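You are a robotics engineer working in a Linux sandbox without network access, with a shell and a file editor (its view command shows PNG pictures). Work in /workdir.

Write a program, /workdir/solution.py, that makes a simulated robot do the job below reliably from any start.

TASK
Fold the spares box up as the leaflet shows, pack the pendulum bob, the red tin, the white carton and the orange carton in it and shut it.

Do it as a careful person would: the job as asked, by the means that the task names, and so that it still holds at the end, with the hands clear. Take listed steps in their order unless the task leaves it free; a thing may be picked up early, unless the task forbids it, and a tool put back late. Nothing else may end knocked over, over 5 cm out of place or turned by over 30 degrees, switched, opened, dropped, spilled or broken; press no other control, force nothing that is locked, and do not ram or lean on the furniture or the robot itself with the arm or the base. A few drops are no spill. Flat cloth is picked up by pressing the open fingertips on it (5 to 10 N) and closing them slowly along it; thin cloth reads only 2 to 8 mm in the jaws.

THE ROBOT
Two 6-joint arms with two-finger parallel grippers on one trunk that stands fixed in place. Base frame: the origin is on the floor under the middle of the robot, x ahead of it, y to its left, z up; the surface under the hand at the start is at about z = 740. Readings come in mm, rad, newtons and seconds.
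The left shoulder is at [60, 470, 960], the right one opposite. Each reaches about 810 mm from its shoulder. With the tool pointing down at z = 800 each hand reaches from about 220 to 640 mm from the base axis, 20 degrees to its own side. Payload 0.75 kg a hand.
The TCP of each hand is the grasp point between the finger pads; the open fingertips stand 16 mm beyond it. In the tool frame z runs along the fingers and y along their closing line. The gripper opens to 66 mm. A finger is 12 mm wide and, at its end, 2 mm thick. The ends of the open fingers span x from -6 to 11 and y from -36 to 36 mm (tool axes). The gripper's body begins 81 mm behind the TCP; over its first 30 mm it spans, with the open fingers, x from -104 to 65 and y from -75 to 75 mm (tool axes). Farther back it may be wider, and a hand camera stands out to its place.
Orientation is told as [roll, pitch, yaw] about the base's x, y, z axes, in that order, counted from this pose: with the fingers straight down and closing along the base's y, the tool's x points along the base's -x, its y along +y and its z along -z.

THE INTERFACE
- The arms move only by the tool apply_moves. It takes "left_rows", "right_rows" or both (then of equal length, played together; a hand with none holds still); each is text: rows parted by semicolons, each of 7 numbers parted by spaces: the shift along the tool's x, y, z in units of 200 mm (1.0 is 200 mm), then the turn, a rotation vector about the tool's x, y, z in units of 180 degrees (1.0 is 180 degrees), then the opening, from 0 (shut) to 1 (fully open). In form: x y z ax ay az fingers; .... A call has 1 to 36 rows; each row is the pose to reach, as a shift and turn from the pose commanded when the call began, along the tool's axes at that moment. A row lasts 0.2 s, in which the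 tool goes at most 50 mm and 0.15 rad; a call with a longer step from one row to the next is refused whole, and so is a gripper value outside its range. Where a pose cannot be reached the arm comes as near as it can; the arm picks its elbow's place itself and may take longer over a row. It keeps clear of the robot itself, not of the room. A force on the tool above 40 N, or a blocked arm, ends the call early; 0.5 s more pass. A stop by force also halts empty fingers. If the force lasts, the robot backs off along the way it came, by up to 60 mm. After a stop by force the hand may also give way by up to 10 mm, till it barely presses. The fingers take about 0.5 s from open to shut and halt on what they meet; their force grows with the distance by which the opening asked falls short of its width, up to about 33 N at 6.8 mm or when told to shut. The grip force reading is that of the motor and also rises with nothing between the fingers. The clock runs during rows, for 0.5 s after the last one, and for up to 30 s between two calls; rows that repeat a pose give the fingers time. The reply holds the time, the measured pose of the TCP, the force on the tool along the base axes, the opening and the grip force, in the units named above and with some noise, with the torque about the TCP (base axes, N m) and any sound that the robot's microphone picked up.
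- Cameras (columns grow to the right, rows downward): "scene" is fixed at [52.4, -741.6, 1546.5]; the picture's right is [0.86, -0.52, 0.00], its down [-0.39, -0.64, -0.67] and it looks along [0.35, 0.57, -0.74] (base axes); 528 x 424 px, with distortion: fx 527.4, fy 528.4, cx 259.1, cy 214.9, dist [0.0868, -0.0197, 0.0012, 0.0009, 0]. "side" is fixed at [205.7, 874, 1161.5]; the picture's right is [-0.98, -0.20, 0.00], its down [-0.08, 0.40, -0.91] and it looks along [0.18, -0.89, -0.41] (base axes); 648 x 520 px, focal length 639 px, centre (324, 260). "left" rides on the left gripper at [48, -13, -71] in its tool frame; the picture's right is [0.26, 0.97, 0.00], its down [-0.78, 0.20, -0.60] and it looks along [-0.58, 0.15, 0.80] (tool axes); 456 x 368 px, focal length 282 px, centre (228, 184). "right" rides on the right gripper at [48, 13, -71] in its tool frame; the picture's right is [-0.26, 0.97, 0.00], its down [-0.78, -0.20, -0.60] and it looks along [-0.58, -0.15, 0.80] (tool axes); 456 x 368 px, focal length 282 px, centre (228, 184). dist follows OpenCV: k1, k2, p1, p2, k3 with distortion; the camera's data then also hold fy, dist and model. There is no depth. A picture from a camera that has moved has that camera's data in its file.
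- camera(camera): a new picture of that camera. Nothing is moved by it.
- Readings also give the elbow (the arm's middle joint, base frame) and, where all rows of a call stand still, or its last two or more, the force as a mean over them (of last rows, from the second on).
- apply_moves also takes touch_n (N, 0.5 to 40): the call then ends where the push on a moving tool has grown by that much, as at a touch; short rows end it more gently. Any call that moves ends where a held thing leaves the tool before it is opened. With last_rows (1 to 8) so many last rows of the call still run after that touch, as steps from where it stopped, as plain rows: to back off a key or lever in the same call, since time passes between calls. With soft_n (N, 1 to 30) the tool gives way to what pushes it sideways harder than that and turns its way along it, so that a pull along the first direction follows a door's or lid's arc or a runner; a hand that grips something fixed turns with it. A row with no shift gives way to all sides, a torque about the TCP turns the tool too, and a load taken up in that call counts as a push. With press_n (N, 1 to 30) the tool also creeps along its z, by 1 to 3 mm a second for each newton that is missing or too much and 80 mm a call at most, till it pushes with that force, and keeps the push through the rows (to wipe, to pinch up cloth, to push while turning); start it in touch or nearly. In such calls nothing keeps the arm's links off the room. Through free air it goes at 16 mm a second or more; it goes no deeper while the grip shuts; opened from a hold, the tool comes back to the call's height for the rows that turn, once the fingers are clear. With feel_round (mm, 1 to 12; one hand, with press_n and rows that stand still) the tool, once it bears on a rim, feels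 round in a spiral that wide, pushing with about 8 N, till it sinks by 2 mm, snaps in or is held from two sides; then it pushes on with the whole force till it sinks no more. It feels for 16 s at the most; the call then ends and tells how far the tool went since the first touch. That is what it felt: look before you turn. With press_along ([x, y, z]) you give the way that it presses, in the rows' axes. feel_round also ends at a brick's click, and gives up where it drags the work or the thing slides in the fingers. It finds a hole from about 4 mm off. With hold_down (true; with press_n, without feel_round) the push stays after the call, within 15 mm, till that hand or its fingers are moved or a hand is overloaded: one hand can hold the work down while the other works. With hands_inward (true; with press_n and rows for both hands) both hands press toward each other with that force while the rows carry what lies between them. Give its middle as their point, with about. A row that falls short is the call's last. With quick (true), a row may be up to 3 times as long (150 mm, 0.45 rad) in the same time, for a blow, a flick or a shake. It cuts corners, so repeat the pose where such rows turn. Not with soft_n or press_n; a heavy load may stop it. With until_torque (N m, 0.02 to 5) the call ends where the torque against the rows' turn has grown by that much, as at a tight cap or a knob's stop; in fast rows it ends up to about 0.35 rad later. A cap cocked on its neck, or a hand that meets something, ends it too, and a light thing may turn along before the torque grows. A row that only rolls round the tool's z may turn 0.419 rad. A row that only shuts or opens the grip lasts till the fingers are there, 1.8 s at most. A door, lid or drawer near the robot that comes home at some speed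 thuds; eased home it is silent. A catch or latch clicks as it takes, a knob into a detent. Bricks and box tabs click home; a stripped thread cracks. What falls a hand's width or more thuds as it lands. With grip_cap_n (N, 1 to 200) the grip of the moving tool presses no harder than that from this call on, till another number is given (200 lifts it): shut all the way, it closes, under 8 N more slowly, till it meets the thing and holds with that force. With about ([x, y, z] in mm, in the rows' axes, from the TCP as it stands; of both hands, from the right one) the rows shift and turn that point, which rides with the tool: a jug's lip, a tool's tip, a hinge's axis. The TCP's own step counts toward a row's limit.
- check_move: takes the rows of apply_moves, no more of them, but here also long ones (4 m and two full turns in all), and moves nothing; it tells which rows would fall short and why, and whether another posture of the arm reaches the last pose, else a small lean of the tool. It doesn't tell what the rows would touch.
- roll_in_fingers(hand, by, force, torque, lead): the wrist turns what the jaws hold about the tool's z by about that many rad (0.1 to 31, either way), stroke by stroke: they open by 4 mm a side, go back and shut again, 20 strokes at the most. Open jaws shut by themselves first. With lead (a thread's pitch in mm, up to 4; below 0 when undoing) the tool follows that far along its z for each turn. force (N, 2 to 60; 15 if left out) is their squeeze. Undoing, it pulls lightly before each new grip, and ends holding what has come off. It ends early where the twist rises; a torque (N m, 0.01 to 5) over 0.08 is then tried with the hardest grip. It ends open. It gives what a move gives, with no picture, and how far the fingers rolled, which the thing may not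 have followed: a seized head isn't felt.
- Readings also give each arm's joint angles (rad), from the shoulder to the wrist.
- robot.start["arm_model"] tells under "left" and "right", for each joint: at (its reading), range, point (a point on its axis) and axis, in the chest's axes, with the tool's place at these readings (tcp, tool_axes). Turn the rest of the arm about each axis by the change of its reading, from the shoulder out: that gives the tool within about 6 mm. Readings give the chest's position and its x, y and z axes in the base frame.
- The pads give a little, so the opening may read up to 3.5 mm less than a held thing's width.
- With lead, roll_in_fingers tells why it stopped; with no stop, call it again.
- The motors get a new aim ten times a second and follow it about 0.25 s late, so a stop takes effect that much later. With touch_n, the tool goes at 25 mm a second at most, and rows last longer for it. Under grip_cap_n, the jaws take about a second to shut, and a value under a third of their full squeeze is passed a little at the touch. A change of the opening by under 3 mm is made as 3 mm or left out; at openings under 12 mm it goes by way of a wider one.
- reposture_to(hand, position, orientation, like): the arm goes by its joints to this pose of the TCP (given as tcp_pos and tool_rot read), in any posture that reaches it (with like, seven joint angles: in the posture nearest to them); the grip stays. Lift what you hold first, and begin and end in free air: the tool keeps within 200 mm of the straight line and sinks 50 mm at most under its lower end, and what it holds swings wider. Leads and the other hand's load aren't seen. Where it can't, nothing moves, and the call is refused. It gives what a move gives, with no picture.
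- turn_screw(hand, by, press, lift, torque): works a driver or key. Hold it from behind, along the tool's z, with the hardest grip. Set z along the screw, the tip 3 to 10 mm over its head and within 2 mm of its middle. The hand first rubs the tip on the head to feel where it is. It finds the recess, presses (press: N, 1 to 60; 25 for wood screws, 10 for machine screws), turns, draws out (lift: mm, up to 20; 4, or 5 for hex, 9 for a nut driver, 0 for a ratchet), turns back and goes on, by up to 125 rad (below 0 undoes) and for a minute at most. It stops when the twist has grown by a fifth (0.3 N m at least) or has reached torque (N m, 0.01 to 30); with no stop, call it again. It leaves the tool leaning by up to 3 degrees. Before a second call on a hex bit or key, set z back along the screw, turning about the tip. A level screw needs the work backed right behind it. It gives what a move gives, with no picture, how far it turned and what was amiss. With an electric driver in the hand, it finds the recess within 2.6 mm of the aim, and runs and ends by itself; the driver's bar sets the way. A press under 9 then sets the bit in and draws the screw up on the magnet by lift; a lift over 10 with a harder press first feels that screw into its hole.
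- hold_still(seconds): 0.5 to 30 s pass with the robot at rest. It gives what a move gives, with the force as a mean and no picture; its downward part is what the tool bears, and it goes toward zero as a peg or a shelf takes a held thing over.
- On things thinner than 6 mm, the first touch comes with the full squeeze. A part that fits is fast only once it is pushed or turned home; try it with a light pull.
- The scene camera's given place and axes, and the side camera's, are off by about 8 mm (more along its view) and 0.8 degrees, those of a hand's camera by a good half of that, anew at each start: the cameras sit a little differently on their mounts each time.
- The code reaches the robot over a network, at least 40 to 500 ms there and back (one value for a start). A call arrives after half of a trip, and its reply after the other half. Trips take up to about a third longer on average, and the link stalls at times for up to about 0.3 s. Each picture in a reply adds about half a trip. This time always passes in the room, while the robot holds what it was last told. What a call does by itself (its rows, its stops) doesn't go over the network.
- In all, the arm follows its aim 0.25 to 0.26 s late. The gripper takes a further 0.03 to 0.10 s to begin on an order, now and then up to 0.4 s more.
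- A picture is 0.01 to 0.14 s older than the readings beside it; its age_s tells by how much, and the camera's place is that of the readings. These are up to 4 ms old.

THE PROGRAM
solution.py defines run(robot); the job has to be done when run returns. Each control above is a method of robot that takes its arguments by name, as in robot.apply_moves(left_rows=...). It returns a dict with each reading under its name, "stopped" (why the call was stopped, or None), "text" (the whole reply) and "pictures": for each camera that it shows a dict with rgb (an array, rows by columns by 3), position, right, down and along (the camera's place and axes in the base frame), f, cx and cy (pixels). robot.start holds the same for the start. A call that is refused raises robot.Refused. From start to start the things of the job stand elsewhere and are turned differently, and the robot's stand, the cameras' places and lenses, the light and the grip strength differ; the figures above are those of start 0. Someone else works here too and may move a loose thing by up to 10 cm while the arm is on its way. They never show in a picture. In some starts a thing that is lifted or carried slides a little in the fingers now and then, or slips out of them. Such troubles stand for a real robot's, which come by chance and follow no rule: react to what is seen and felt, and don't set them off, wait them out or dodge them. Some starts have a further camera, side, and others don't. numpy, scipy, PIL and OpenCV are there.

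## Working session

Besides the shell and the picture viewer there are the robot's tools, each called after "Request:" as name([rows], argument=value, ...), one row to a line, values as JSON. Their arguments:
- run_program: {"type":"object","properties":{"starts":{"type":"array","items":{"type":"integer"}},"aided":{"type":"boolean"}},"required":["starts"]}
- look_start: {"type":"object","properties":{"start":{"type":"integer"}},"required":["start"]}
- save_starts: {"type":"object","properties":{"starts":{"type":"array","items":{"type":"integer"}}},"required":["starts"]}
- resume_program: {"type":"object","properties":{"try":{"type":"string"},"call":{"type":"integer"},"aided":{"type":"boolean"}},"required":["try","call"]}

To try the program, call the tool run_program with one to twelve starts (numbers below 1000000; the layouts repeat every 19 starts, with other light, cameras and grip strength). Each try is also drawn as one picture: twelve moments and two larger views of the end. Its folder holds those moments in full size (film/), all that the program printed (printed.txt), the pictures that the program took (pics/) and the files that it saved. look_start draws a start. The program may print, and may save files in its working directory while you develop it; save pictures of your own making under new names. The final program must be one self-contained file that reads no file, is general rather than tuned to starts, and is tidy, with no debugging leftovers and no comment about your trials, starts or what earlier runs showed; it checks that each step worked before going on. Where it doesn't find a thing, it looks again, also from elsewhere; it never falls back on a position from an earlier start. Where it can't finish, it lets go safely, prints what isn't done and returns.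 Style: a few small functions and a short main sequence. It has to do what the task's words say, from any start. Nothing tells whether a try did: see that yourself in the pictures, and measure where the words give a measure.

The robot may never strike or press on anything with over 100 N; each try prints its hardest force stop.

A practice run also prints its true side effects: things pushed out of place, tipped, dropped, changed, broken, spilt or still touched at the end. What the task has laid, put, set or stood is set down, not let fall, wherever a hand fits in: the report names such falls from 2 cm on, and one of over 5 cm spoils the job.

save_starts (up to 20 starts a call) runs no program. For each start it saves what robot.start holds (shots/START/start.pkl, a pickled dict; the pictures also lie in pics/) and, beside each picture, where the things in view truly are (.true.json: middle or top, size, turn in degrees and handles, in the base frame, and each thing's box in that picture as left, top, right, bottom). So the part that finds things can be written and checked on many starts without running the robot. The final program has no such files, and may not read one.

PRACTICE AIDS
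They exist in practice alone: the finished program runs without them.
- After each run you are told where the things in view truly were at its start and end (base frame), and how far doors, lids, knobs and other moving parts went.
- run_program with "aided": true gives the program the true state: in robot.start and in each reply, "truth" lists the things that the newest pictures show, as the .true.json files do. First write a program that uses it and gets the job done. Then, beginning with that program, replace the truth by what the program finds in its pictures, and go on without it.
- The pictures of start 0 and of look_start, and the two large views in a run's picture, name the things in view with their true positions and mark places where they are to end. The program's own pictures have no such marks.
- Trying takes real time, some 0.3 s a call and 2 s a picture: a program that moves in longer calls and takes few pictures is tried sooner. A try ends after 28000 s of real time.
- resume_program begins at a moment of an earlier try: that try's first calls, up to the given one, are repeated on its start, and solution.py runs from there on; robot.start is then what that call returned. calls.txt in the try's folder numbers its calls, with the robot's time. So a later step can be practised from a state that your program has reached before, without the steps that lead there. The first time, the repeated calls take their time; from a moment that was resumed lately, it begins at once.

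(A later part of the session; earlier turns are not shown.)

```bash
cd /workdir; ls; cat core.py
```

```text
__pycache__
aid.py
boxfit.py
cal3.py
cal4.py
cal5.py
cal_fit.pkl
calan.py
calan2.py
core.py
dev.py
fran.py
kan.py
last.sh
layouts.py
mont.py
off.py
pics
runs
shots
solution.py
start0
tips.py
v
viz.py
from collections import namedtuple

import numpy as np
import cv2
from scipy.spatial.transform import Rotation

DEG = np.pi / 180
X, Y, Z = np.eye(3)
TABLE = 740.0
JOINTS = [0, 1, 3, 4, 5, 6]
GAP = 66.0
TIP = np.array([2.7, 0.0, 16.0])
STIFFNESS = np.array([82, 295, 283, 46, 60, 15])
Spot = namedtuple("Spot", "T grip load", defaults=[np.zeros(6)])


def vec(*a):
    return np.array(a, float)


def unit(a):
    return a / np.linalg.norm(a)


def turn(axis, degrees):
    return cv2.Rodrigues(unit(vec(*axis)) * degrees * DEG)[0]


def rotvec(R):
    return Rotation.from_matrix(R).as_rotvec()


def frame(p=(0, 0, 0), R=np.eye(3)):
    T = np.eye(4)
    T[:3, :3], T[:3, 3] = R, p
    return T


def twist(x):
    return frame(x[:3], cv2.Rodrigues(vec(*x[3:6]))[0])


def inv(T):
    return frame(-T[:3, :3].T @ T[:3, 3], T[:3, :3].T)


def put(T, points):
    return np.asarray(points, float) @ T[:3, :3].T + T[:3, 3]


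def about(point, R):
    return frame(point - R @ point, R)


def blend(A, B, t):
    R = A[:3, :3] @ cv2.Rodrigues(t * rotvec(A[:3, :3].T @ B[:3, :3]))[0]
    return frame(A[:3, 3] + t * (B[:3, 3] - A[:3, 3]), R)


class Arm:
    """One arm: its kinematics, the errors of its readings, and moves that allow for joint friction."""

    def __init__(self, rig, side):
        model = rig.robot.start["arm_model"][side]
        chest = vec(*rig.robot.start["chest position"])
        self.rig, self.side = rig, side
        self.zero = vec(*model["at"])[JOINTS]
        self.limits = np.array(model["range"])[JOINTS]
        self.points = np.array(model["point"])[JOINTS] + chest
        self.axes = np.array([unit(vec(*a)) for a in np.array(model["axis"])[JOINTS]])
        self.home = frame(model["tcp"] + chest, Rotation.from_matrix(np.array(model["tool_axes"]).T).as_matrix())
        self.offsets, self.mount = np.zeros(6), np.zeros(6)
        self.aim, self.wanted, self.sense, self.load, self.grip = self.q, self.q, np.zeros(6), np.zeros(6), 1.0

    def read(self, key):
        return self.rig.last[f"{self.side}_{key}"]

    @property
    def q(self):
        return vec(*self.read("joint angles"))[JOINTS]

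    @property
    def pose(self):
        return self.forward(self.q + self.offsets)[0]

    def forward(self, q):
        T, points, axes = np.eye(4), np.zeros((6, 3)), np.zeros((6, 3))
        for j in range(6):
            points[j], axes[j] = put(T, self.points[j]), T[:3, :3] @ self.axes[j]
            T = T @ about(self.points[j], cv2.Rodrigues(self.axes[j] * (q[j] - self.zero[j]))[0])
        T = T @ self.home
        return T, np.vstack([np.cross(axes, T[:3, 3] - points).T, axes.T]), points

    def solve(self, goal, q):
        """Joint readings near q that put the tool truly at goal, and what is left over in mm."""
        weight = vec(1, 1, 1, 150, 150, 150)
        for _ in range(40):
            T, J, _ = self.forward(q + self.offsets)
            miss = weight * np.r_[goal[:3, 3] - T[:3, 3], rotvec(goal[:3, :3] @ T[:3, :3].T)]
            if np.linalg.norm(miss) < 0.05:
                break
            J = J * weight[:, None]
            dq = np.linalg.solve(J.T @ J + 20 * np.eye(6), J.T @ miss)
            q = np.clip(q + dq * min(1, 0.3 / np.abs(dq).max()), self.limits[:, 0] + 0.04, self.limits[:, 1] - 0.04)
        return q, np.linalg.norm(miss)

    def lag(self, q, sense):
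        """By how much each joint trails its aim when it has last moved in the given sense."""
        points = self.forward(q)[2]
        reach = np.linalg.norm((points[4] - points[1])[:2]) / 500
        return sense * vec(3, 12 * reach, 8.5, 4.5, 4.5, 4.5) / 1000 + vec(0, -2 * reach, 0, 0, -1, 0) / 1000

    def plan(self, way, step, spin):
        """Joint aims along straight lines through way, a list of Spots."""
        q, sense, load, rows = self.wanted, self.sense, self.load, []
        last = Spot(self.forward(q + self.offsets)[0], self.grip, load)
        for goal in way:
            count = int(max(1, np.ceil(np.linalg.norm(goal.T[:3, 3] - last.T[:3, 3]) / step),
                            np.ceil(np.linalg.norm(rotvec(last.T[:3, :3].T @ goal.T[:3, :3])) / (spin * DEG)),
                            np.ceil(np.linalg.norm((goal.load - last.load)[:3]) / 10)))
            for t in np.arange(1, count + 1) / count:
                new, miss = self.solve(blend(last.T, goal.T, t), q)
                if miss > 3:
                    raise Stuck(f"the {self.side} hand cannot reach {goal.T[:3, 3].round()}")
                sense, q = np.clip(sense + (new - q) / 0.001, -1, 1), new
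                load = last.load + t * (goal.load - last.load)
                give = self.forward(q + self.offsets)[1].T @ load / 1000 / STIFFNESS
                rows.append((q + self.lag(q, sense) + give, last.grip + t * (goal.grip - last.grip), sense, q, load))
            last = goal
        return rows

    def text(self, rows):
        back, lines = inv(self.forward(self.aim)[0]), []
        for aim, grip, *_ in rows:
            T = back @ self.forward(aim)[0]
            lines.append(" ".join(f"{x:.6f}" for x in [*T[:3, 3] / 200, *rotvec(T[:3, :3]) / np.pi, np.clip(grip, 0, 1)]))
        return ";".join(lines)

    def move(self, *way, **options):
        return self.rig.move({self: way}, **options)


class Stuck(Exception):
    """The job cannot go on."""


class Rig:
    """The robot with its two arms and its newest readings."""

    def __init__(self, robot):
        self.robot, self.last = robot, robot.start
        self.left, self.right = Arm(self, "left"), Arm(self, "right")

    def move(self, ways, step=30, spin=6, free=False, **options):
        plans = {arm: arm.plan(way, step, spin) for arm, way in ways.items()}
        length = max(map(len, plans.values()))
        for first in range(0, length, 36):
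            part = {arm: [rows[min(k, len(rows) - 1)] for k in range(first, min(length, first + 36))]
                    for arm, rows in plans.items()}
            self.last = self.robot.apply_moves(**{f"{arm.side}_rows": arm.text(rows) for arm, rows in part.items()}, **options)
            for arm, rows in part.items():
                arm.aim, arm.grip, arm.sense, arm.wanted, arm.load = rows[-1]
                if self.last["stopped"] or free:
                    arm.aim, arm.wanted, arm.load = arm.q + arm.lag(arm.q, arm.sense), arm.q, np.zeros(6)
            if self.last["stopped"]:
                return False
        return True


def hand(tip, R, grip, finger=0, push=np.zeros(3)):
    """The Spot that puts a fingertip at tip, pushing with a force: finger is +1 or -1 along the tool's y, or 0 for their middle."""
    lever = R @ (TIP + Y * finger * (grip * GAP / 2 + 0.8))
    return Spot(frame(tip - lever, R), grip, np.r_[push, np.cross(lever, push)])


def tip_of(T, grip, finger=0):
    return put(T, TIP + Y * finger * (grip * GAP / 2 + 0.8))


def aimed(closing, pointing=-Z):
    """The tool's axes for fingers that point as given and close as nearly as can be along closing."""
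    z = unit(pointing)
    y = unit(closing - (closing @ z) * z)
    return np.column_stack([np.cross(y, z), y, z])
```

```bash
cd /workdir; cat aid.py; cat cal5.py; cat boxfit.py; cat off.py
```

```text
# development helpers: truth logging
import sys, pickle
from core import *
np.set_printoptions(precision=1,suppress=True,linewidth=200)
SHORT={'front wall':'F','wall top':'T','inner wall':'I','right side':'RS','left side':'LS','right front ear':'RF','left front ear':'LF','right back ear':'RB','left back ear':'LB','back wall':'B','lid':'LID','left lid wing':'LW','right lid wing':'RW','lid flap':'FL'}
class Spy:
    def __init__(s,robot):
        s._r=robot; s.start=robot.start; s.Refused=robot.Refused; s.T={}; s.n=0; s.fresh=set(); s.note(robot.start)
    def note(s,r):
        s.fresh=set()
        for t in r.get('truth',[]) or []: s.T[t['name']]=t; s.fresh.add(t['name'])
    def __getattr__(s,k):
        f=getattr(s._r,k)
        def g(**kw):
            r=f(**kw); s.n+=1; s.note(r); return r
        return g
    def box(s):
        b=s.T['spares box']; return frame([*b['centre'][:2],740],turn(Z,b['yaw']+180))
    def angles(s): return {v:s.T['spares box '+k]['now'] for k,v in SHORT.items() if 'spares box '+k in s.T}
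    def ang(s):
        if 'spares box' not in s.T: return ''
        b=s.T['spares box']
        o='box %d %d %.0f%s |'%(*b['centre'][:2],(b['yaw']+360)%360-180,' t%s z%d'%(b['tilt'],b['centre'][2]) if b['tilt'] else '')
        for k,v in SHORT.items():
            n='spares box '+k
            if n in s.T and (abs(s.T[n]['now'])>1): o+=' %s%s%.1f'%(v,'=' if n in s.fresh else '~',s.T[n]['now'])
        return o
def go(arm,*way,f=0,tag='',cam=None,**kw):
    ok=arm.move(*way,**kw); s=arm.rig.robot; r=arm.rig.last
    for c in (cam or '').split(): s.camera(camera=c)
    Bi=inv(s.box()); g=arm.read('grip_width')/66
    t=put(Bi,tip_of(arm.pose,g,f)); want=put(Bi,tip_of(way[-1][0],way[-1][1],f))
    extra=' '.join(str(r[k]) for k in r if 'sound' in k or 'heard' in k)
    dr=Bi[:3,:3]@rotvec(arm.pose[:3,:3]@way[-1][0][:3,:3].T)/DEG; dp=Bi[:3,:3]@(arm.pose[:3,3]-way[-1][0][:3,3])
    print('%3d %s %-6s'%(s.n,arm.side[0],tag),t,'dp',dp,'dr',dr,'F',(Bi[:3,:3]@vec(*arm.read('wrist_force'))).round().astype(int),'g',arm.read('grip_width'),arm.read('grasp_force'),(r['stopped'] or '')[:70],extra,s.ang(),flush=True)
    KD.append((arm.side,arm.aim-arm.q,arm.forward(arm.q)[1].T@np.r_[vec(*arm.read('wrist_force'))/1000,vec(*arm.read('ft_torque'))],r['stopped'])); pickle.dump(KD,open('kd.pkl','wb'))
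    return ok
KD=[]
CAL={14:dict(right=[-1.86,.01,-.3,2.03,4.02,-2.6,4.28,-1.53,-4.51,.06,.13,-.03],left=[.29,-.03,.28,-.1,-1.02,-5.59,-7.14,-1.22,2.62,0,-.04,.18])}
def setup(robot,start=14):
    sys.stdout=open('log.txt','w')
    s=Spy(robot); rig=Rig(s)
    for a in (rig.left,rig.right):
        c=vec(*CAL[start][a.side]); a.offsets=c[:6]*DEG; a.mount=np.r_[c[6:9],c[9:]*DEG]
    return s,rig,rig.left,rig.right
def lean(direction,deg):
    """pointing vector that leans deg from straight down, the tip toward direction"""
    return -Z*np.cos(deg*DEG)+unit(direction)*np.sin(deg*DEG)
def guard(f):
    def run(robot):
        import traceback
        try: f(robot)
        except Exception: print(traceback.format_exc()[-900:],flush=True)
    return run
import sys,pickle
from off import *
from boxfit import PANELS
np.set_printoptions(precision=2)
def outline(step=4):
    P=[];N=[];E=[]; polys={k:np.array(v[3],np.float32) for k,v in PANELS.items()}; names=[]
    for name,poly in polys.items():
        for a,b in zip(poly,np.roll(poly,-1,0)):
            l=np.linalg.norm(b-a); n=vec(b[1]-a[1],a[0]-b[0])/l; k=max(1,int(l/step)); names.append((name,tuple(a),tuple(b)))
            for t in (np.arange(k)+.5)/k:
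                p=a+(b-a)*t
                if min(t,1-t)*l>1.5 and all(cv2.pointPolygonTest(o,tuple(map(float,p+n*g)),False)<0 for o in polys.values() for g in (3,8)): P.append([*p,0]); N.append([*n,0]); E.append(len(names)-1)
    return np.array(P),np.array(N),np.array(E),names
FP,FN,FE,NAMES=outline()
def project(c,T,P,k1=0,fs=1):
    d=put(inv(T),P); x=d[:,:2]/np.maximum(d[:,2:],1); x=x*(1+k1*(x**2).sum(1,keepdims=True))
    return x*c['f']*fs+(c['cx'],c['cy']),d[:,2]
def sample(im,px): return cv2.remap(im,(px[...,0]-.5).astype(np.float32),(px[...,1]-.5).astype(np.float32),cv2.INTER_LINEAR,borderValue=np.nan)
def find(c,T,B,reach):
    rgb=cv2.GaussianBlur(c['rgb'].astype(np.float32),(0,0),0.7); warm=rgb[...,0]-rgb[...,2]; tint=warm/(rgb.sum(2)+30)
    P=put(B,FP); N=FN@B[:3,:3].T; near=((T[:3,3]-P)*N).sum(1)>0; P=P+np.outer(~near,3*Z)
    p,z=project(c,T,P); t=project(c,T,P+np.cross(N,Z))[0]-p; t/=np.linalg.norm(t,axis=1)[:,None]+1e-9
    m=np.c_[t[:,1],-t[:,0]]; m*=np.sign(((project(c,T,P+N)[0]-p)*m).sum(1))[:,None]
    ks=np.arange(-reach-3,reach+3.1,.5); px=p[:,None]+ks[:,None]*m[:,None]; e=sample(tint,px); w=sample(warm,px)
    sc=np.nan_to_num(np.minimum(e[:,:-12],-e[:,12:]))>0.035; gr=np.nan_to_num(e[:,5:-7]-e[:,7:-5])
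    s=sc*gr*np.exp(-.5*(ks[6:-6]/reach)**2); i=s.argmax(1); ok=(s.max(1)>0.01)&(z>20)
    win=np.take_along_axis(w,i[:,None]+np.arange(13),1); hi,lo=win[:,1:3].mean(1),win[:,-3:-1].mean(1)
    d=ks[i+2]-.25+.5*np.clip((win[:,2:11]-lo[:,None])/(hi-lo+1e-6)[:,None],0,1).sum(1)
    ok&=np.isfinite(d)
    return dict(P=put(inv(B),P[ok]),N=FN[ok],m=m[ok],at=((p*m).sum(1)+d)[ok],E=FE[ok],near=near[ok])
if __name__=='__main__':
  from scipy.optimize import least_squares
  D=pickle.load(open(sys.argv[1]+'/fit.pkl','rb')); R=rig(14).right; B0=D[0]['B']
  CAM=frame((48,12.7,-71.1),Rotation.from_matrix(np.c_[(-.256,.9667,0),(-.7756,-.2053,-.5968),(-.5768,-.153,.8024)]).as_matrix())
  def camT(c): return frame(c['position'],np.c_[c['right'],c['down'],c['along']])
  D=[e for e in D if e['n']>25 and not e['tag'].startswith('press')]
  for e in D:
    e['o']=find(e['c'],e['T'],B0,4)
    T,J,P=R.forward(e['q']); W=J[3:].T; p=T[:3,3]; Rr=T[:3,:3]
    coms=[(1,(P[1]+P[2])/2,0.8),(2,(P[2]+P[3])/2,0.5),(3,(P[3]+P[4])/2,0.4),(4,(P[4]+P[5])/2,0.1),(5,p-Rr[:,2]*95-Rr[:,0]*12,0.8)]
    e['tau']=np.array([sum(np.cross(cm-P[j],[0,0,-9.81*m])@W[j] for k,cm,m in coms if k>=j) for j in range(6)])/1000
    e['dir']=np.tanh((e['aim']-e['q'])/.002)
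  used=sorted(set(np.concatenate([e['o']['E'] for e in D]))); S=vec(60,-470,960)
  blocks=dict(off=[.06]*6,mount=[5]*3+[.008]*3,base=[15,15,15],tilt=[.02]*2,lens=[.02,.05],near=[2],edge=[1]*len(used),g=[.02]*6,s=[.02]*6,d=[.02]*6,q=[.02]*6,link=[2]*9,axis=[.005]*12,sin=[.01]*12)
  P0,A0=R.points.copy(),R.axes.copy()
  def res(e,p):
    z=np.zeros(6); off=p['off']+p.get('g',z)*e['tau']+p.get('s',z)*np.tanh(e['tau']/.05)+p.get('d',z)*e['dir']+p.get('q',z)*(e['q']-vec(.4,.5,1.7,0,1,0)); m=p['mount']
    if 'sin' in p: off=off+p['sin'][:6]*np.sin(2*e['q'])+p['sin'][6:]*np.cos(2*e['q'])
    R.points=P0.copy(); R.axes=A0.copy()
    if 'link' in p: R.points[[1,2,4]]+=p['link'].reshape(3,3)
    if 'axis' in p: R.axes[1:5]+=np.cross(p['axis'].reshape(4,3),A0[1:5])
    T=frame(S)@twist(np.r_[p.get('base',z[:3]),p.get('tilt',z[:2]),0])@frame(-S)@R.forward(e['q']+off)[0]@frame(CAM[:3,3]+m[:3],cv2.Rodrigues(m[3:])[0]@CAM[:3,:3])
    o=e['o']; P=o['P'].copy(); l=p.get('lens',z[:2])
    if 'edge' in p: P+=o['N']*p['edge'][np.searchsorted(used,o['E'])][:,None]
    if 'near' in p: P[:,2]+=o['near']*p['near']
    return (project(e['c'],T,put(B0,P),l[1],1+l[0])[0]*o['m']).sum(1)-o['at']
  for names in sys.argv[2:]:
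    names=['off','mount']+[n for n in names.split(',') if n]; pr=np.concatenate([blocks[n] for n in names]); cut=np.cumsum([len(blocks[n]) for n in names])[:-1]
    un=lambda x:dict(zip(names,np.split(x*pr,cut)))
    o=least_squares(lambda x:np.r_[np.concatenate([res(e,un(x)) for e in D])/.5,x],np.zeros(len(pr)),loss='soft_l1',max_nfev=25); p=un(o.x)
    r=np.concatenate([res(e,p) for e in D]); print(names[2:],'rms px',(np.median(abs(r))*1.48).round(2),'cost',round(o.cost))
    print('    ',{k:(v/DEG if k in('off','tilt','g','s','d','q','axis','sin') else v*vec(1,1,1,57,57,57) if k=='mount' else v*100 if k=='lens' else v).round(2).tolist() for k,v in p.items() if k!='edge'})
    if 'edge' in p: print([(NAMES[u][0],*np.round(NAMES[u][1]).astype(int).tolist(),round(x,1)) for u,x in zip(used,p['edge'].tolist()) if abs(x)>.35])
    if len(sys.argv)==3:
      for e in D:
        def f(x):
            return res(e,dict(p,mount=p['mount']+x))
        r0=f(np.zeros(6)); oo=least_squares(lambda x:np.r_[f(x*vec(1,1,1,.003,.003,.003))/.5,x/3],np.zeros(6),loss='soft_l1'); r1=oo.fun[:-6]*.5
        print(len(r0),(np.median(abs(r0))*1.48).round(2),(np.median(abs(r1))*1.48).round(2),(oo.x*vec(1,1,1,.17,.17,.17)).round(1),e['q'].round(1),e['c']['age_s'])
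import numpy as np, cv2
from dev import *
from viz import proj, load
TH=3.0
def mirror(p): return [(-a,b) for a,b in p][::-1]
def sym(p): return p+mirror(p)
_side=[(86.5,-83.3),(136,-83.3),(136,83.3),(86.5,83.3)]
_fear=[(88.5,83.3),(134.3,83.3),(134.3,122),(124.5,142),(88.5,142)]
_bear=[(a,-b) for a,b in _fear][::-1]
_wing=[(82,-292),(124,-277),(124,-186),(117,-171),(108,-158),(96,-147.5),(82,-142)]
# name: parent, hinge point, hinge axis, outline (counter-clockwise), all in the flat blank
PANELS={
 'base':(None,None,None,[(86.5,-86.5),(86.5,86.5),(-86.5,86.5),(-86.5,-86.5)]),
 'LS':('base',(86.5,0),(0,-1),_side),'RS':('base',(-86.5,0),(0,1),mirror(_side)),
 'LF':('LS',(0,83.3),(1,0),_fear),'RF':('RS',(0,83.3),(1,0),mirror(_fear)),
 'LB':('LS',(0,-83.3),(-1,0),_bear),'RB':('RS',(0,-83.3),(-1,0),mirror(_bear)),
 'F':('base',(0,86.5),(1,0),sym([(86,86.5),(86,135.5)])),
 'T':('F',(0,135.5),(1,0),sym([(83.5,135.5),(83.5,142.3)])),
 'I':('T',(0,142.3),(1,0),sym([(83.5,142.3),(80.5,189),(64,189),(62,192.5),(33,192.5),(31,189)])),
 'B':('base',(0,-86.5),(-1,0),sym([(85,-135.7),(85,-86.5)])),
 'LID':('B',(0,-135.7),(-1,0),sym([(82,-299.7),(82,-135.7)])),
 'LW':('LID',(82,0),(0,-1),_wing),'RW':('LID',(-82,0),(0,1),mirror(_wing)),
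 'FL':('LID',(0,-299.7),(-1,0),sym([(66,-341),(78,-299.7)])),
}
def frames(ang):
    F={}
    for n,(par,pt,ax,_) in PANELS.items():
        if par is None: F[n]=(np.eye(3),np.zeros(3)); continue
        R=rot([*ax,0],ang.get(n,0)*D); p=A(*pt,TH/2); Rp,tp=F[par]
        F[n]=(Rp@R,Rp@(p-R@p)+tp)
    return F
def flat_samples(step=5):
    P=[];N=[]
    polys=[np.array(v[3],np.float32) for v in PANELS.values()]
    for poly in polys:
        for a,b in zip(poly,np.roll(poly,-1,0)):
            l=np.linalg.norm(b-a); n=A(b[1]-a[1],a[0]-b[0])/l; k=max(1,int(l/step))
            for t in (np.arange(k)+.5)/k:
                p=a+(b-a)*t; q=p+n*4.5
                if all(cv2.pointPolygonTest(o,(float(q[0]),float(q[1])),False)<0 for o in polys): P.append([*p,TH]); N.append([*n,0])
    return np.array(P),np.array(N)
FP,FN=flat_samples()
def sample(im,px): return cv2.remap(im,(px[...,0]-.5).astype(np.float32),(px[...,1]-.5).astype(np.float32),cv2.INTER_LINEAR,borderValue=np.nan)
def moved(c,x):
    Q=Rot.from_rotvec(x[3:6]).as_matrix(); d=dict(c); d['position']=c['position']+x[:3]
    for k in('right','down','along'): d[k]=Q@c[k]
    return d
def fit_flat(c,o,B,prior=(15,0.07),ranges=(45,45,30,30,20,12,8,5,4,3)):
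    rgb=cv2.GaussianBlur(c['rgb'].astype(np.float32),(0,0),0.8)
    r,g,b=rgb.transpose(2,0,1); s=r+g+b+30
    card=(r-b)/s; blue=card<-0.05
    E=np.clip(card,-0.12,0.12).astype(np.float32); red=np.ascontiguousarray(r)
    P=o+FP@B.T; N=FN@B.T; x=np.zeros(6); W0=np.diag([1/prior[0]]*3+[1/prior[1]]*3)
    for rg in ranges:
        cc=moved(c,x); ok=(P-cc['position'])@cc['along']>20
        p=proj(cc,P); n=proj(cc,P+N)-p; t=proj(cc,P+np.cross(N,[0,0,1]))-p
        t/=np.linalg.norm(t,axis=1)[:,None]; m=np.c_[t[:,1],-t[:,0]]; m*=np.sign((m*n).sum(1))[:,None]
        ks=np.arange(-rg-4,rg+4.01,0.5); px=p[:,None]+ks[None,:,None]*m[:,None]
        e=sample(E,px); sc=np.nan_to_num(np.minimum(e[:,:-16],-e[:,16:]),nan=-1); kk=ks[8:-8]
        gr=np.nan_to_num(sample(red,px)); gr=gr[:,7:-9]-gr[:,9:-7]
        sc=np.where(sc>0.03,gr,0)*np.exp(-0.5*(kk/rg)**2); i=sc.argmax(1); ok&=(sc.max(1)>3)&(i>0)&(i<len(kk)-1)
        j=np.clip(i,1,len(kk)-2); a_=np.arange(len(j)); y0,y1,y2=gr[a_,j-1],gr[a_,j],gr[a_,j+1]
        d=kk[j]+0.5*np.clip(0.5*(y0-y2)/np.minimum(y0-2*y1+y2,-1e-3),-1,1)
        J=np.stack([((proj(moved(c,x+h),P)-p)*m).sum(1)/h.sum() for h in np.diag([.1]*3+[1e-4]*3)],1)[ok]; d=d[ok]
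        dx=np.zeros(6); sg=max(0.5,rg/5)
        for _ in range(6):
            w=1/(1+((d-J@dx)/sg)**2)/sg**2
            dx=np.linalg.solve(J.T@(J*w[:,None])+W0**2,J.T@(w*d)-W0**2@x)
        x=x+dx
    res=d-J@dx
    return x,dict(n=int(ok.sum()),rms=float(np.median(abs(res))*1.48),sd=np.sqrt(np.diag(np.linalg.inv(J.T@(J*w[:,None])+W0**2))),res=res,ok=ok,J=J,scale=np.abs((m*n).sum(1))[ok])
def draw(c,o,B,ang={},s=2):
    im=cv2.resize(c['rgb'][:,:,::-1],None,fx=s,fy=s,interpolation=cv2.INTER_CUBIC); F=frames(ang)
    for n,(R,t) in F.items():
        poly=np.array([[*p,TH] for p in PANELS[n][3]])
        pts=np.concatenate([np.linspace(a,b,8) for a,b in zip(poly,np.roll(poly,-1,0))]); pts=o+(pts@R.T+t)@B.T
        px=proj(c,pts); z=(pts-c['position'])@c['along']
        for k in range(len(px)-1):
            if min(z[k],z[k+1])>15 and np.abs(px[k:k+2]).max()<2000: cv2.line(im,tuple((px[k]*s*16-8).astype(int)),tuple((px[k+1]*s*16-8).astype(int)),(0,255,0),1,cv2.LINE_AA,4)
    return im
# offline helpers: a fake robot for kinematics
import pickle
from core import *
np.set_printoptions(precision=2,suppress=True,linewidth=200)
class Fake:
    def __init__(s,n): s.start=pickle.load(open(f'/workdir/shots/{n}/start.pkl','rb'))
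def rig(n=14): return Rig(Fake(n))
def lean(direction,deg): return -Z*np.cos(deg*DEG)+unit(direction)*np.sin(deg*DEG)
```

```bash
cd /workdir; cat runs/019_start14/solution.py; cat runs/019_start14/log.txt | head -60; cat solution.py; cat mont.py; ls v start0/pics shots/14 shots/14/pics
```

```text
import sys; sys.path.insert(0,'/workdir')
from aid import *
def crease(arm,H,L,name,d=10,sg=1,press=20,cap=10,rate=8,top=36,**kw):
    print('---',name,press,cap,rate)
    s=arm.rig.robot; out=H[:3,0]; f=-sg
    def at(tilt,w,z=2.3,push=press): return hand(put(H,(-d,0,z)),aimed(sg*out,lean(out,tilt)),w/GAP,f,-Z*push)
    def shut(sp): return sp._replace(grip=0)
    G=lambda *w,**k: go(arm,*w,f=f,**k)
    arm.move(at(-3.4,66,50,0),free=True,grip_cap_n=cap)
    G(at(-3.4,66,8,0),at(-3.4,66,2.3,0),at(-3.4,66),step=8,tag='press')
    w=d+L-4
    G(at(-3.4,w),step=2,tag='close')
    G(*[shut(at(-3.4,w))]*3,tag='pinch')
    G(*[shut(at(a,w-a*a/900)) for a in np.arange(-3.4+rate,top+1,rate)],spin=30,tag='roll',cam='right',**kw)
    t=top
    G(at(t,66,push=4),step=20,tag='open')
    G(at(t,66,30,0),at(0,66,70,0),tag='away',cam='right')
def run(robot):
    s,rig,L,R=setup(robot)
    crease(R,s.box()@frame((86.5,0,0)),49.5,'LS',sg=-1,cap=10,rate=8)
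    crease(R,s.box()@frame((82,-230,0)),42,'LW',sg=-1,d=14,cap=10,rate=13,quick=True)
    crease(R,s.box()@frame((0,-299.7,0),turn(Z,-90)),41.3,'FL',sg=-1,d=14,cap=14,press=24,rate=8)
--- LS 20 10 8
  2 r press  [80.  -0.9  2.6] dp [ 2.6 -0.7  0.7] dr [-0.5 -0.7  0.1] F [ 3  5 28] g 64.5 0.1   box 365 -130 -9 |
  3 r close  [79.1 -1.9  2.3] dp [ 5.  -1.5  0.5] dr [ 0.1 -1.1  0.2] F [11 11 13] g 57.0 0.1   box 367 -130 -9 |
  4 r pinch  [78.3 -1.8  1.4] dp [ 1.7 -1.4 -0.5] dr [-0.3 -0.6  0. ] F [-4 -5 14] g 51.6 9.4   box 367 -130 -9 |
  6 r roll   [86.6 -5.6  5.9] dp [ -8.6  -6.9 -12.1] dr [-1.   1.5 -0.5] F [1 3 3] g 0.8 0.2   box 367 -132 -9 |
  7 r open   [82.1  0.3  4.7] dp [ 1.8 -1.3  2.4] dr [-0.2 -0.  -0.2] F [-4 -7  0] g 65.9 0.2   box 361 -131 -9 |
  9 r away   [81.8  0.9 69.4] dp [ 1.4 -0.5 -0.7] dr [-0.1  0.   0.3] F [-11 -13   1] g 65.9 0.2   box 361 -131 -9 |
--- LW 20 10 13
 11 r press  [  69.9 -229.3    3.3] dp [1.2 0.8 1.4] dr [-0.1 -0.6  0.2] F [-6 -2 24] g 64.8 0.1   box 361 -131 -9 |
 12 r close  [  71.1 -229.3    2.4] dp [3.6 0.9 0.6] dr [ 0.1 -1.1  0.2] F [12  4 10] g 51.6 0.1   box 362 -131 -9 |
 13 r pinch  [  71.5 -229.4    2.8] dp [-0.4  0.7  1. ] dr [ 0.2 -0.4  0. ] F [-1 -1 11] g 42.4 8.8   box 362 -131 -9 |
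 15 r roll   [  70.2 -227.4    3.5] dp [-10.2  -0.3  -8.7] dr [-0.2  2.8  0.1] F [1 0 8] g 16.5 0.0   box 361 -134 -9 |
 16 r open   [  71.3 -228.     4.6] dp [1.5 0.6 2.2] dr [0.1 0.2 0.1] F [-2 -2  0] g 65.9 0.0   box 359 -132 -9 |
 18 r away   [  70.6 -226.8   71.5] dp [0.7 2.1 1.7] dr [ 0.1 -0.3  0.2] F [-9 -5  1] g 65.9 0.0   box 359 -132 -9 |
--- FL 24 14 8
 20 r press  [  -1.  -287.2    3.3] dp [-1.1 -1.2  1.2] dr [-0.3  0.1 -0.2] F [-1  0 28] g 65.6 0.1   box 359 -132 -9 |
 21 r close  [  -0.2 -293.7    2.7] dp [ -0.2 -11.3   0.7] dr [-0.8  0.3 -1. ] F [ -9 -13  25] g 52.4 4.6   box 359 -135 -9 |
 22 r pinch  [   0.6 -294.3    2.6] dp [ 0.6 -9.5  0.7] dr [-0.7  0.3 -0.8] F [ -6 -10  26] g 49.4 11.7   box 359 -134 -9 |
 24 r roll   [   1.4 -294.4    2.9] dp [ 0.2 -6.9 -1. ] dr [-0.2  0.1 -1.7] F [ -8 -13  32] g 44.6 9.4   box 363 -133 -10 | FL=47.7
 25 r open   [  -1.4 -302.3    3.1] dp [ 1.8 -7.7  0.8] dr [-2.6  1.  -1.1] F [-1  1 14] g 63.5 0.1 stopped in row 2 (right hand): the force on the tool passed its limit   box 363 -126 -9 | FL=20.0
 27 r away   [  -5.  -291.4   64.6] dp [-2.4  2.9 -5.6] dr [ 0.4  0.1 -0.3] F [10  4 -5] g 65.6 0.0   box 363 -124 -9 | FL=20.0
import sys; sys.path.insert(0,'/workdir')
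from aid import *
@guard
def run(robot):
    s,rig,L,R=setup(robot)
    B=s.box(); u,v=B[:3,0],B[:3,1]; P=lambda *a: put(B,a)
    D=[]; rng=np.random.default_rng(1)
    def snap(tag):
        c=s.camera(camera='right')['pictures']['right']
        D.append(dict(tag=tag,q=R.q,aim=R.aim,c=c,B=s.box(),F=vec(*R.read('wrist_force')),load=R.load,g=R.read('grip_width')))
    snap('start')
    for (a,b) in ((0,40),(70,-60),(-30,-100),(60,-200),(-20,-280),(90,-300),(-20,-180),(20,0)):
        for k in range(4):
            for _ in range(50):
                # camera looks toward the middle of the blank
                d=unit(P(0,-80,0)-P(a,b,0)); yaw=np.arctan2(d[1],d[0])/DEG+rng.uniform(-60,60)
                Rr=turn((rng.normal(),rng.normal(),0),rng.uniform(0,35))@turn(Z,yaw)@aimed(Y)
                sp=hand(P(a,b,rng.choice([50,90,150])),Rr,1)
                try:
                    rows=R.plan([sp],38,7)
                    if min(abs(r[0][4]) for r in rows)>0.35 and len(rows)<30 and max(abs(r[0][3]) for r in rows)<1.5: break
                except Stuck: pass
            else: continue
            R.move(sp,step=38,spin=7,free=True); R.move(sp,sp); snap('free')
    for (a,b,cl) in ((40,0,-u),(40,-170,-u),(0,-200,v),(0,-30,v)):
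        Rr=aimed(cl)
        try:
            R.move(hand(P(a,b,60),Rr,1),free=True); R.move(hand(P(a,b,8),Rr,1)); snap('low')
            for F in (8,16,26):
                go(R,hand(P(a,b,2.5),Rr,1,0,-Z*F),step=3); snap('press%d'%F)
            R.move(hand(P(a,b,2.5),Rr,1),hand(P(a,b,60),Rr,1))
        except Stuck as e: print(e)
    pickle.dump(D,open('cal.pkl','wb'))
import sys,cv2,numpy as np
def mont(files,out,cols=3,scale=1.0,rot=False):
    ims=[]
    for f in files:
        im=cv2.imread(f)
        if rot and ('left' in f.split('/')[-1] or 'right' in f.split('/')[-1]): im=im[::-1,::-1].copy()
        ims.append((im,f))
    h,w=ims[0][0].shape[:2]; w=int(w*scale); h=int(h*scale)
    out_=[]
    for im,f in ims:
        im=cv2.resize(im,(w,h),interpolation=cv2.INTER_CUBIC if scale>=1 else cv2.INTER_AREA)
        cv2.putText(im,f.split('/')[-1][:-4],(4,14),0,0.5,(0,255,255),1); out_.append(im)
    while len(out_)%cols: out_.append(np.zeros_like(out_[0]))
    cv2.imwrite(out,np.vstack([np.hstack(out_[i:i+cols]) for i in range(0,len(out_),cols)]))
if __name__=='__main__':
    mont(sys.argv[4:],sys.argv[1],int(sys.argv[2]),float(sys.argv[3].rstrip('r')),sys.argv[3].endswith('r'))
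shots/14:
pics
start.pkl

shots/14/pics:
000_left.json
000_left.png
000_left.true.json
000_right.json
000_right.png
000_right.true.json
000_scene.json
000_scene.png
000_scene.true.json
000_side.json
000_side.png
000_side.true.json

start0/pics:
000_left.json
000_left.png
000_right.json
000_right.png
000_scene.json
000_scene.png
000_side.json
000_side.png

v:
a.png
b.png
c.png
tip_14_left.pkl
tip_14_right.pkl
tip_16_left.pkl
tip_16_right.pkl
tip_3_left.pkl
tip_3_right.pkl
```

Request:
look_start(start=14)

```text
time_s: 0.0
left_tcp_pos: [314.5, 161.5, 1068.5]
left_tool_rot: [0.01, 0.008, -0.004]
left_wrist_force: [0.4, -0.8, -0.3]
left_ft_torque: [0.05, 0.03, -0.02]
left_grip_width: 65.9
left_grasp_force: 0.0
left_joint angles: [0.881, 0.15, 0.0, 1.353, 0.0, 1.655, 0.878]
left_elbow: [126.1, 390.0, 1248.1]
right_tcp_pos: [330.7, -122.8, 1047.4]
right_tool_rot: [-0.012, 0.011, 0.004]
right_wrist_force: [0.2, 1.0, 0.2]
right_ft_torque: [-0.02, 0.05, -0.02]
right_grip_width: 65.9
right_grasp_force: 0.0
right_joint angles: [0.909, 0.293, 0.0, 1.22, 0.0, 1.644, 0.904]
right_elbow: [148.0, -357.1, 1230.0]
chest position: [0.1, 0.1, 959.8]
chest axes: [[1.0, 0.0, 0.0], [0.0, 1.0, 0.0], [0.0, 0.0, 1.0]]
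pictures: runs/022_start14/pics/000_scene.png, runs/022_start14/pics/000_right.png, runs/022_start14/pics/000_left.png, runs/022_start14/pics/000_side.png
```

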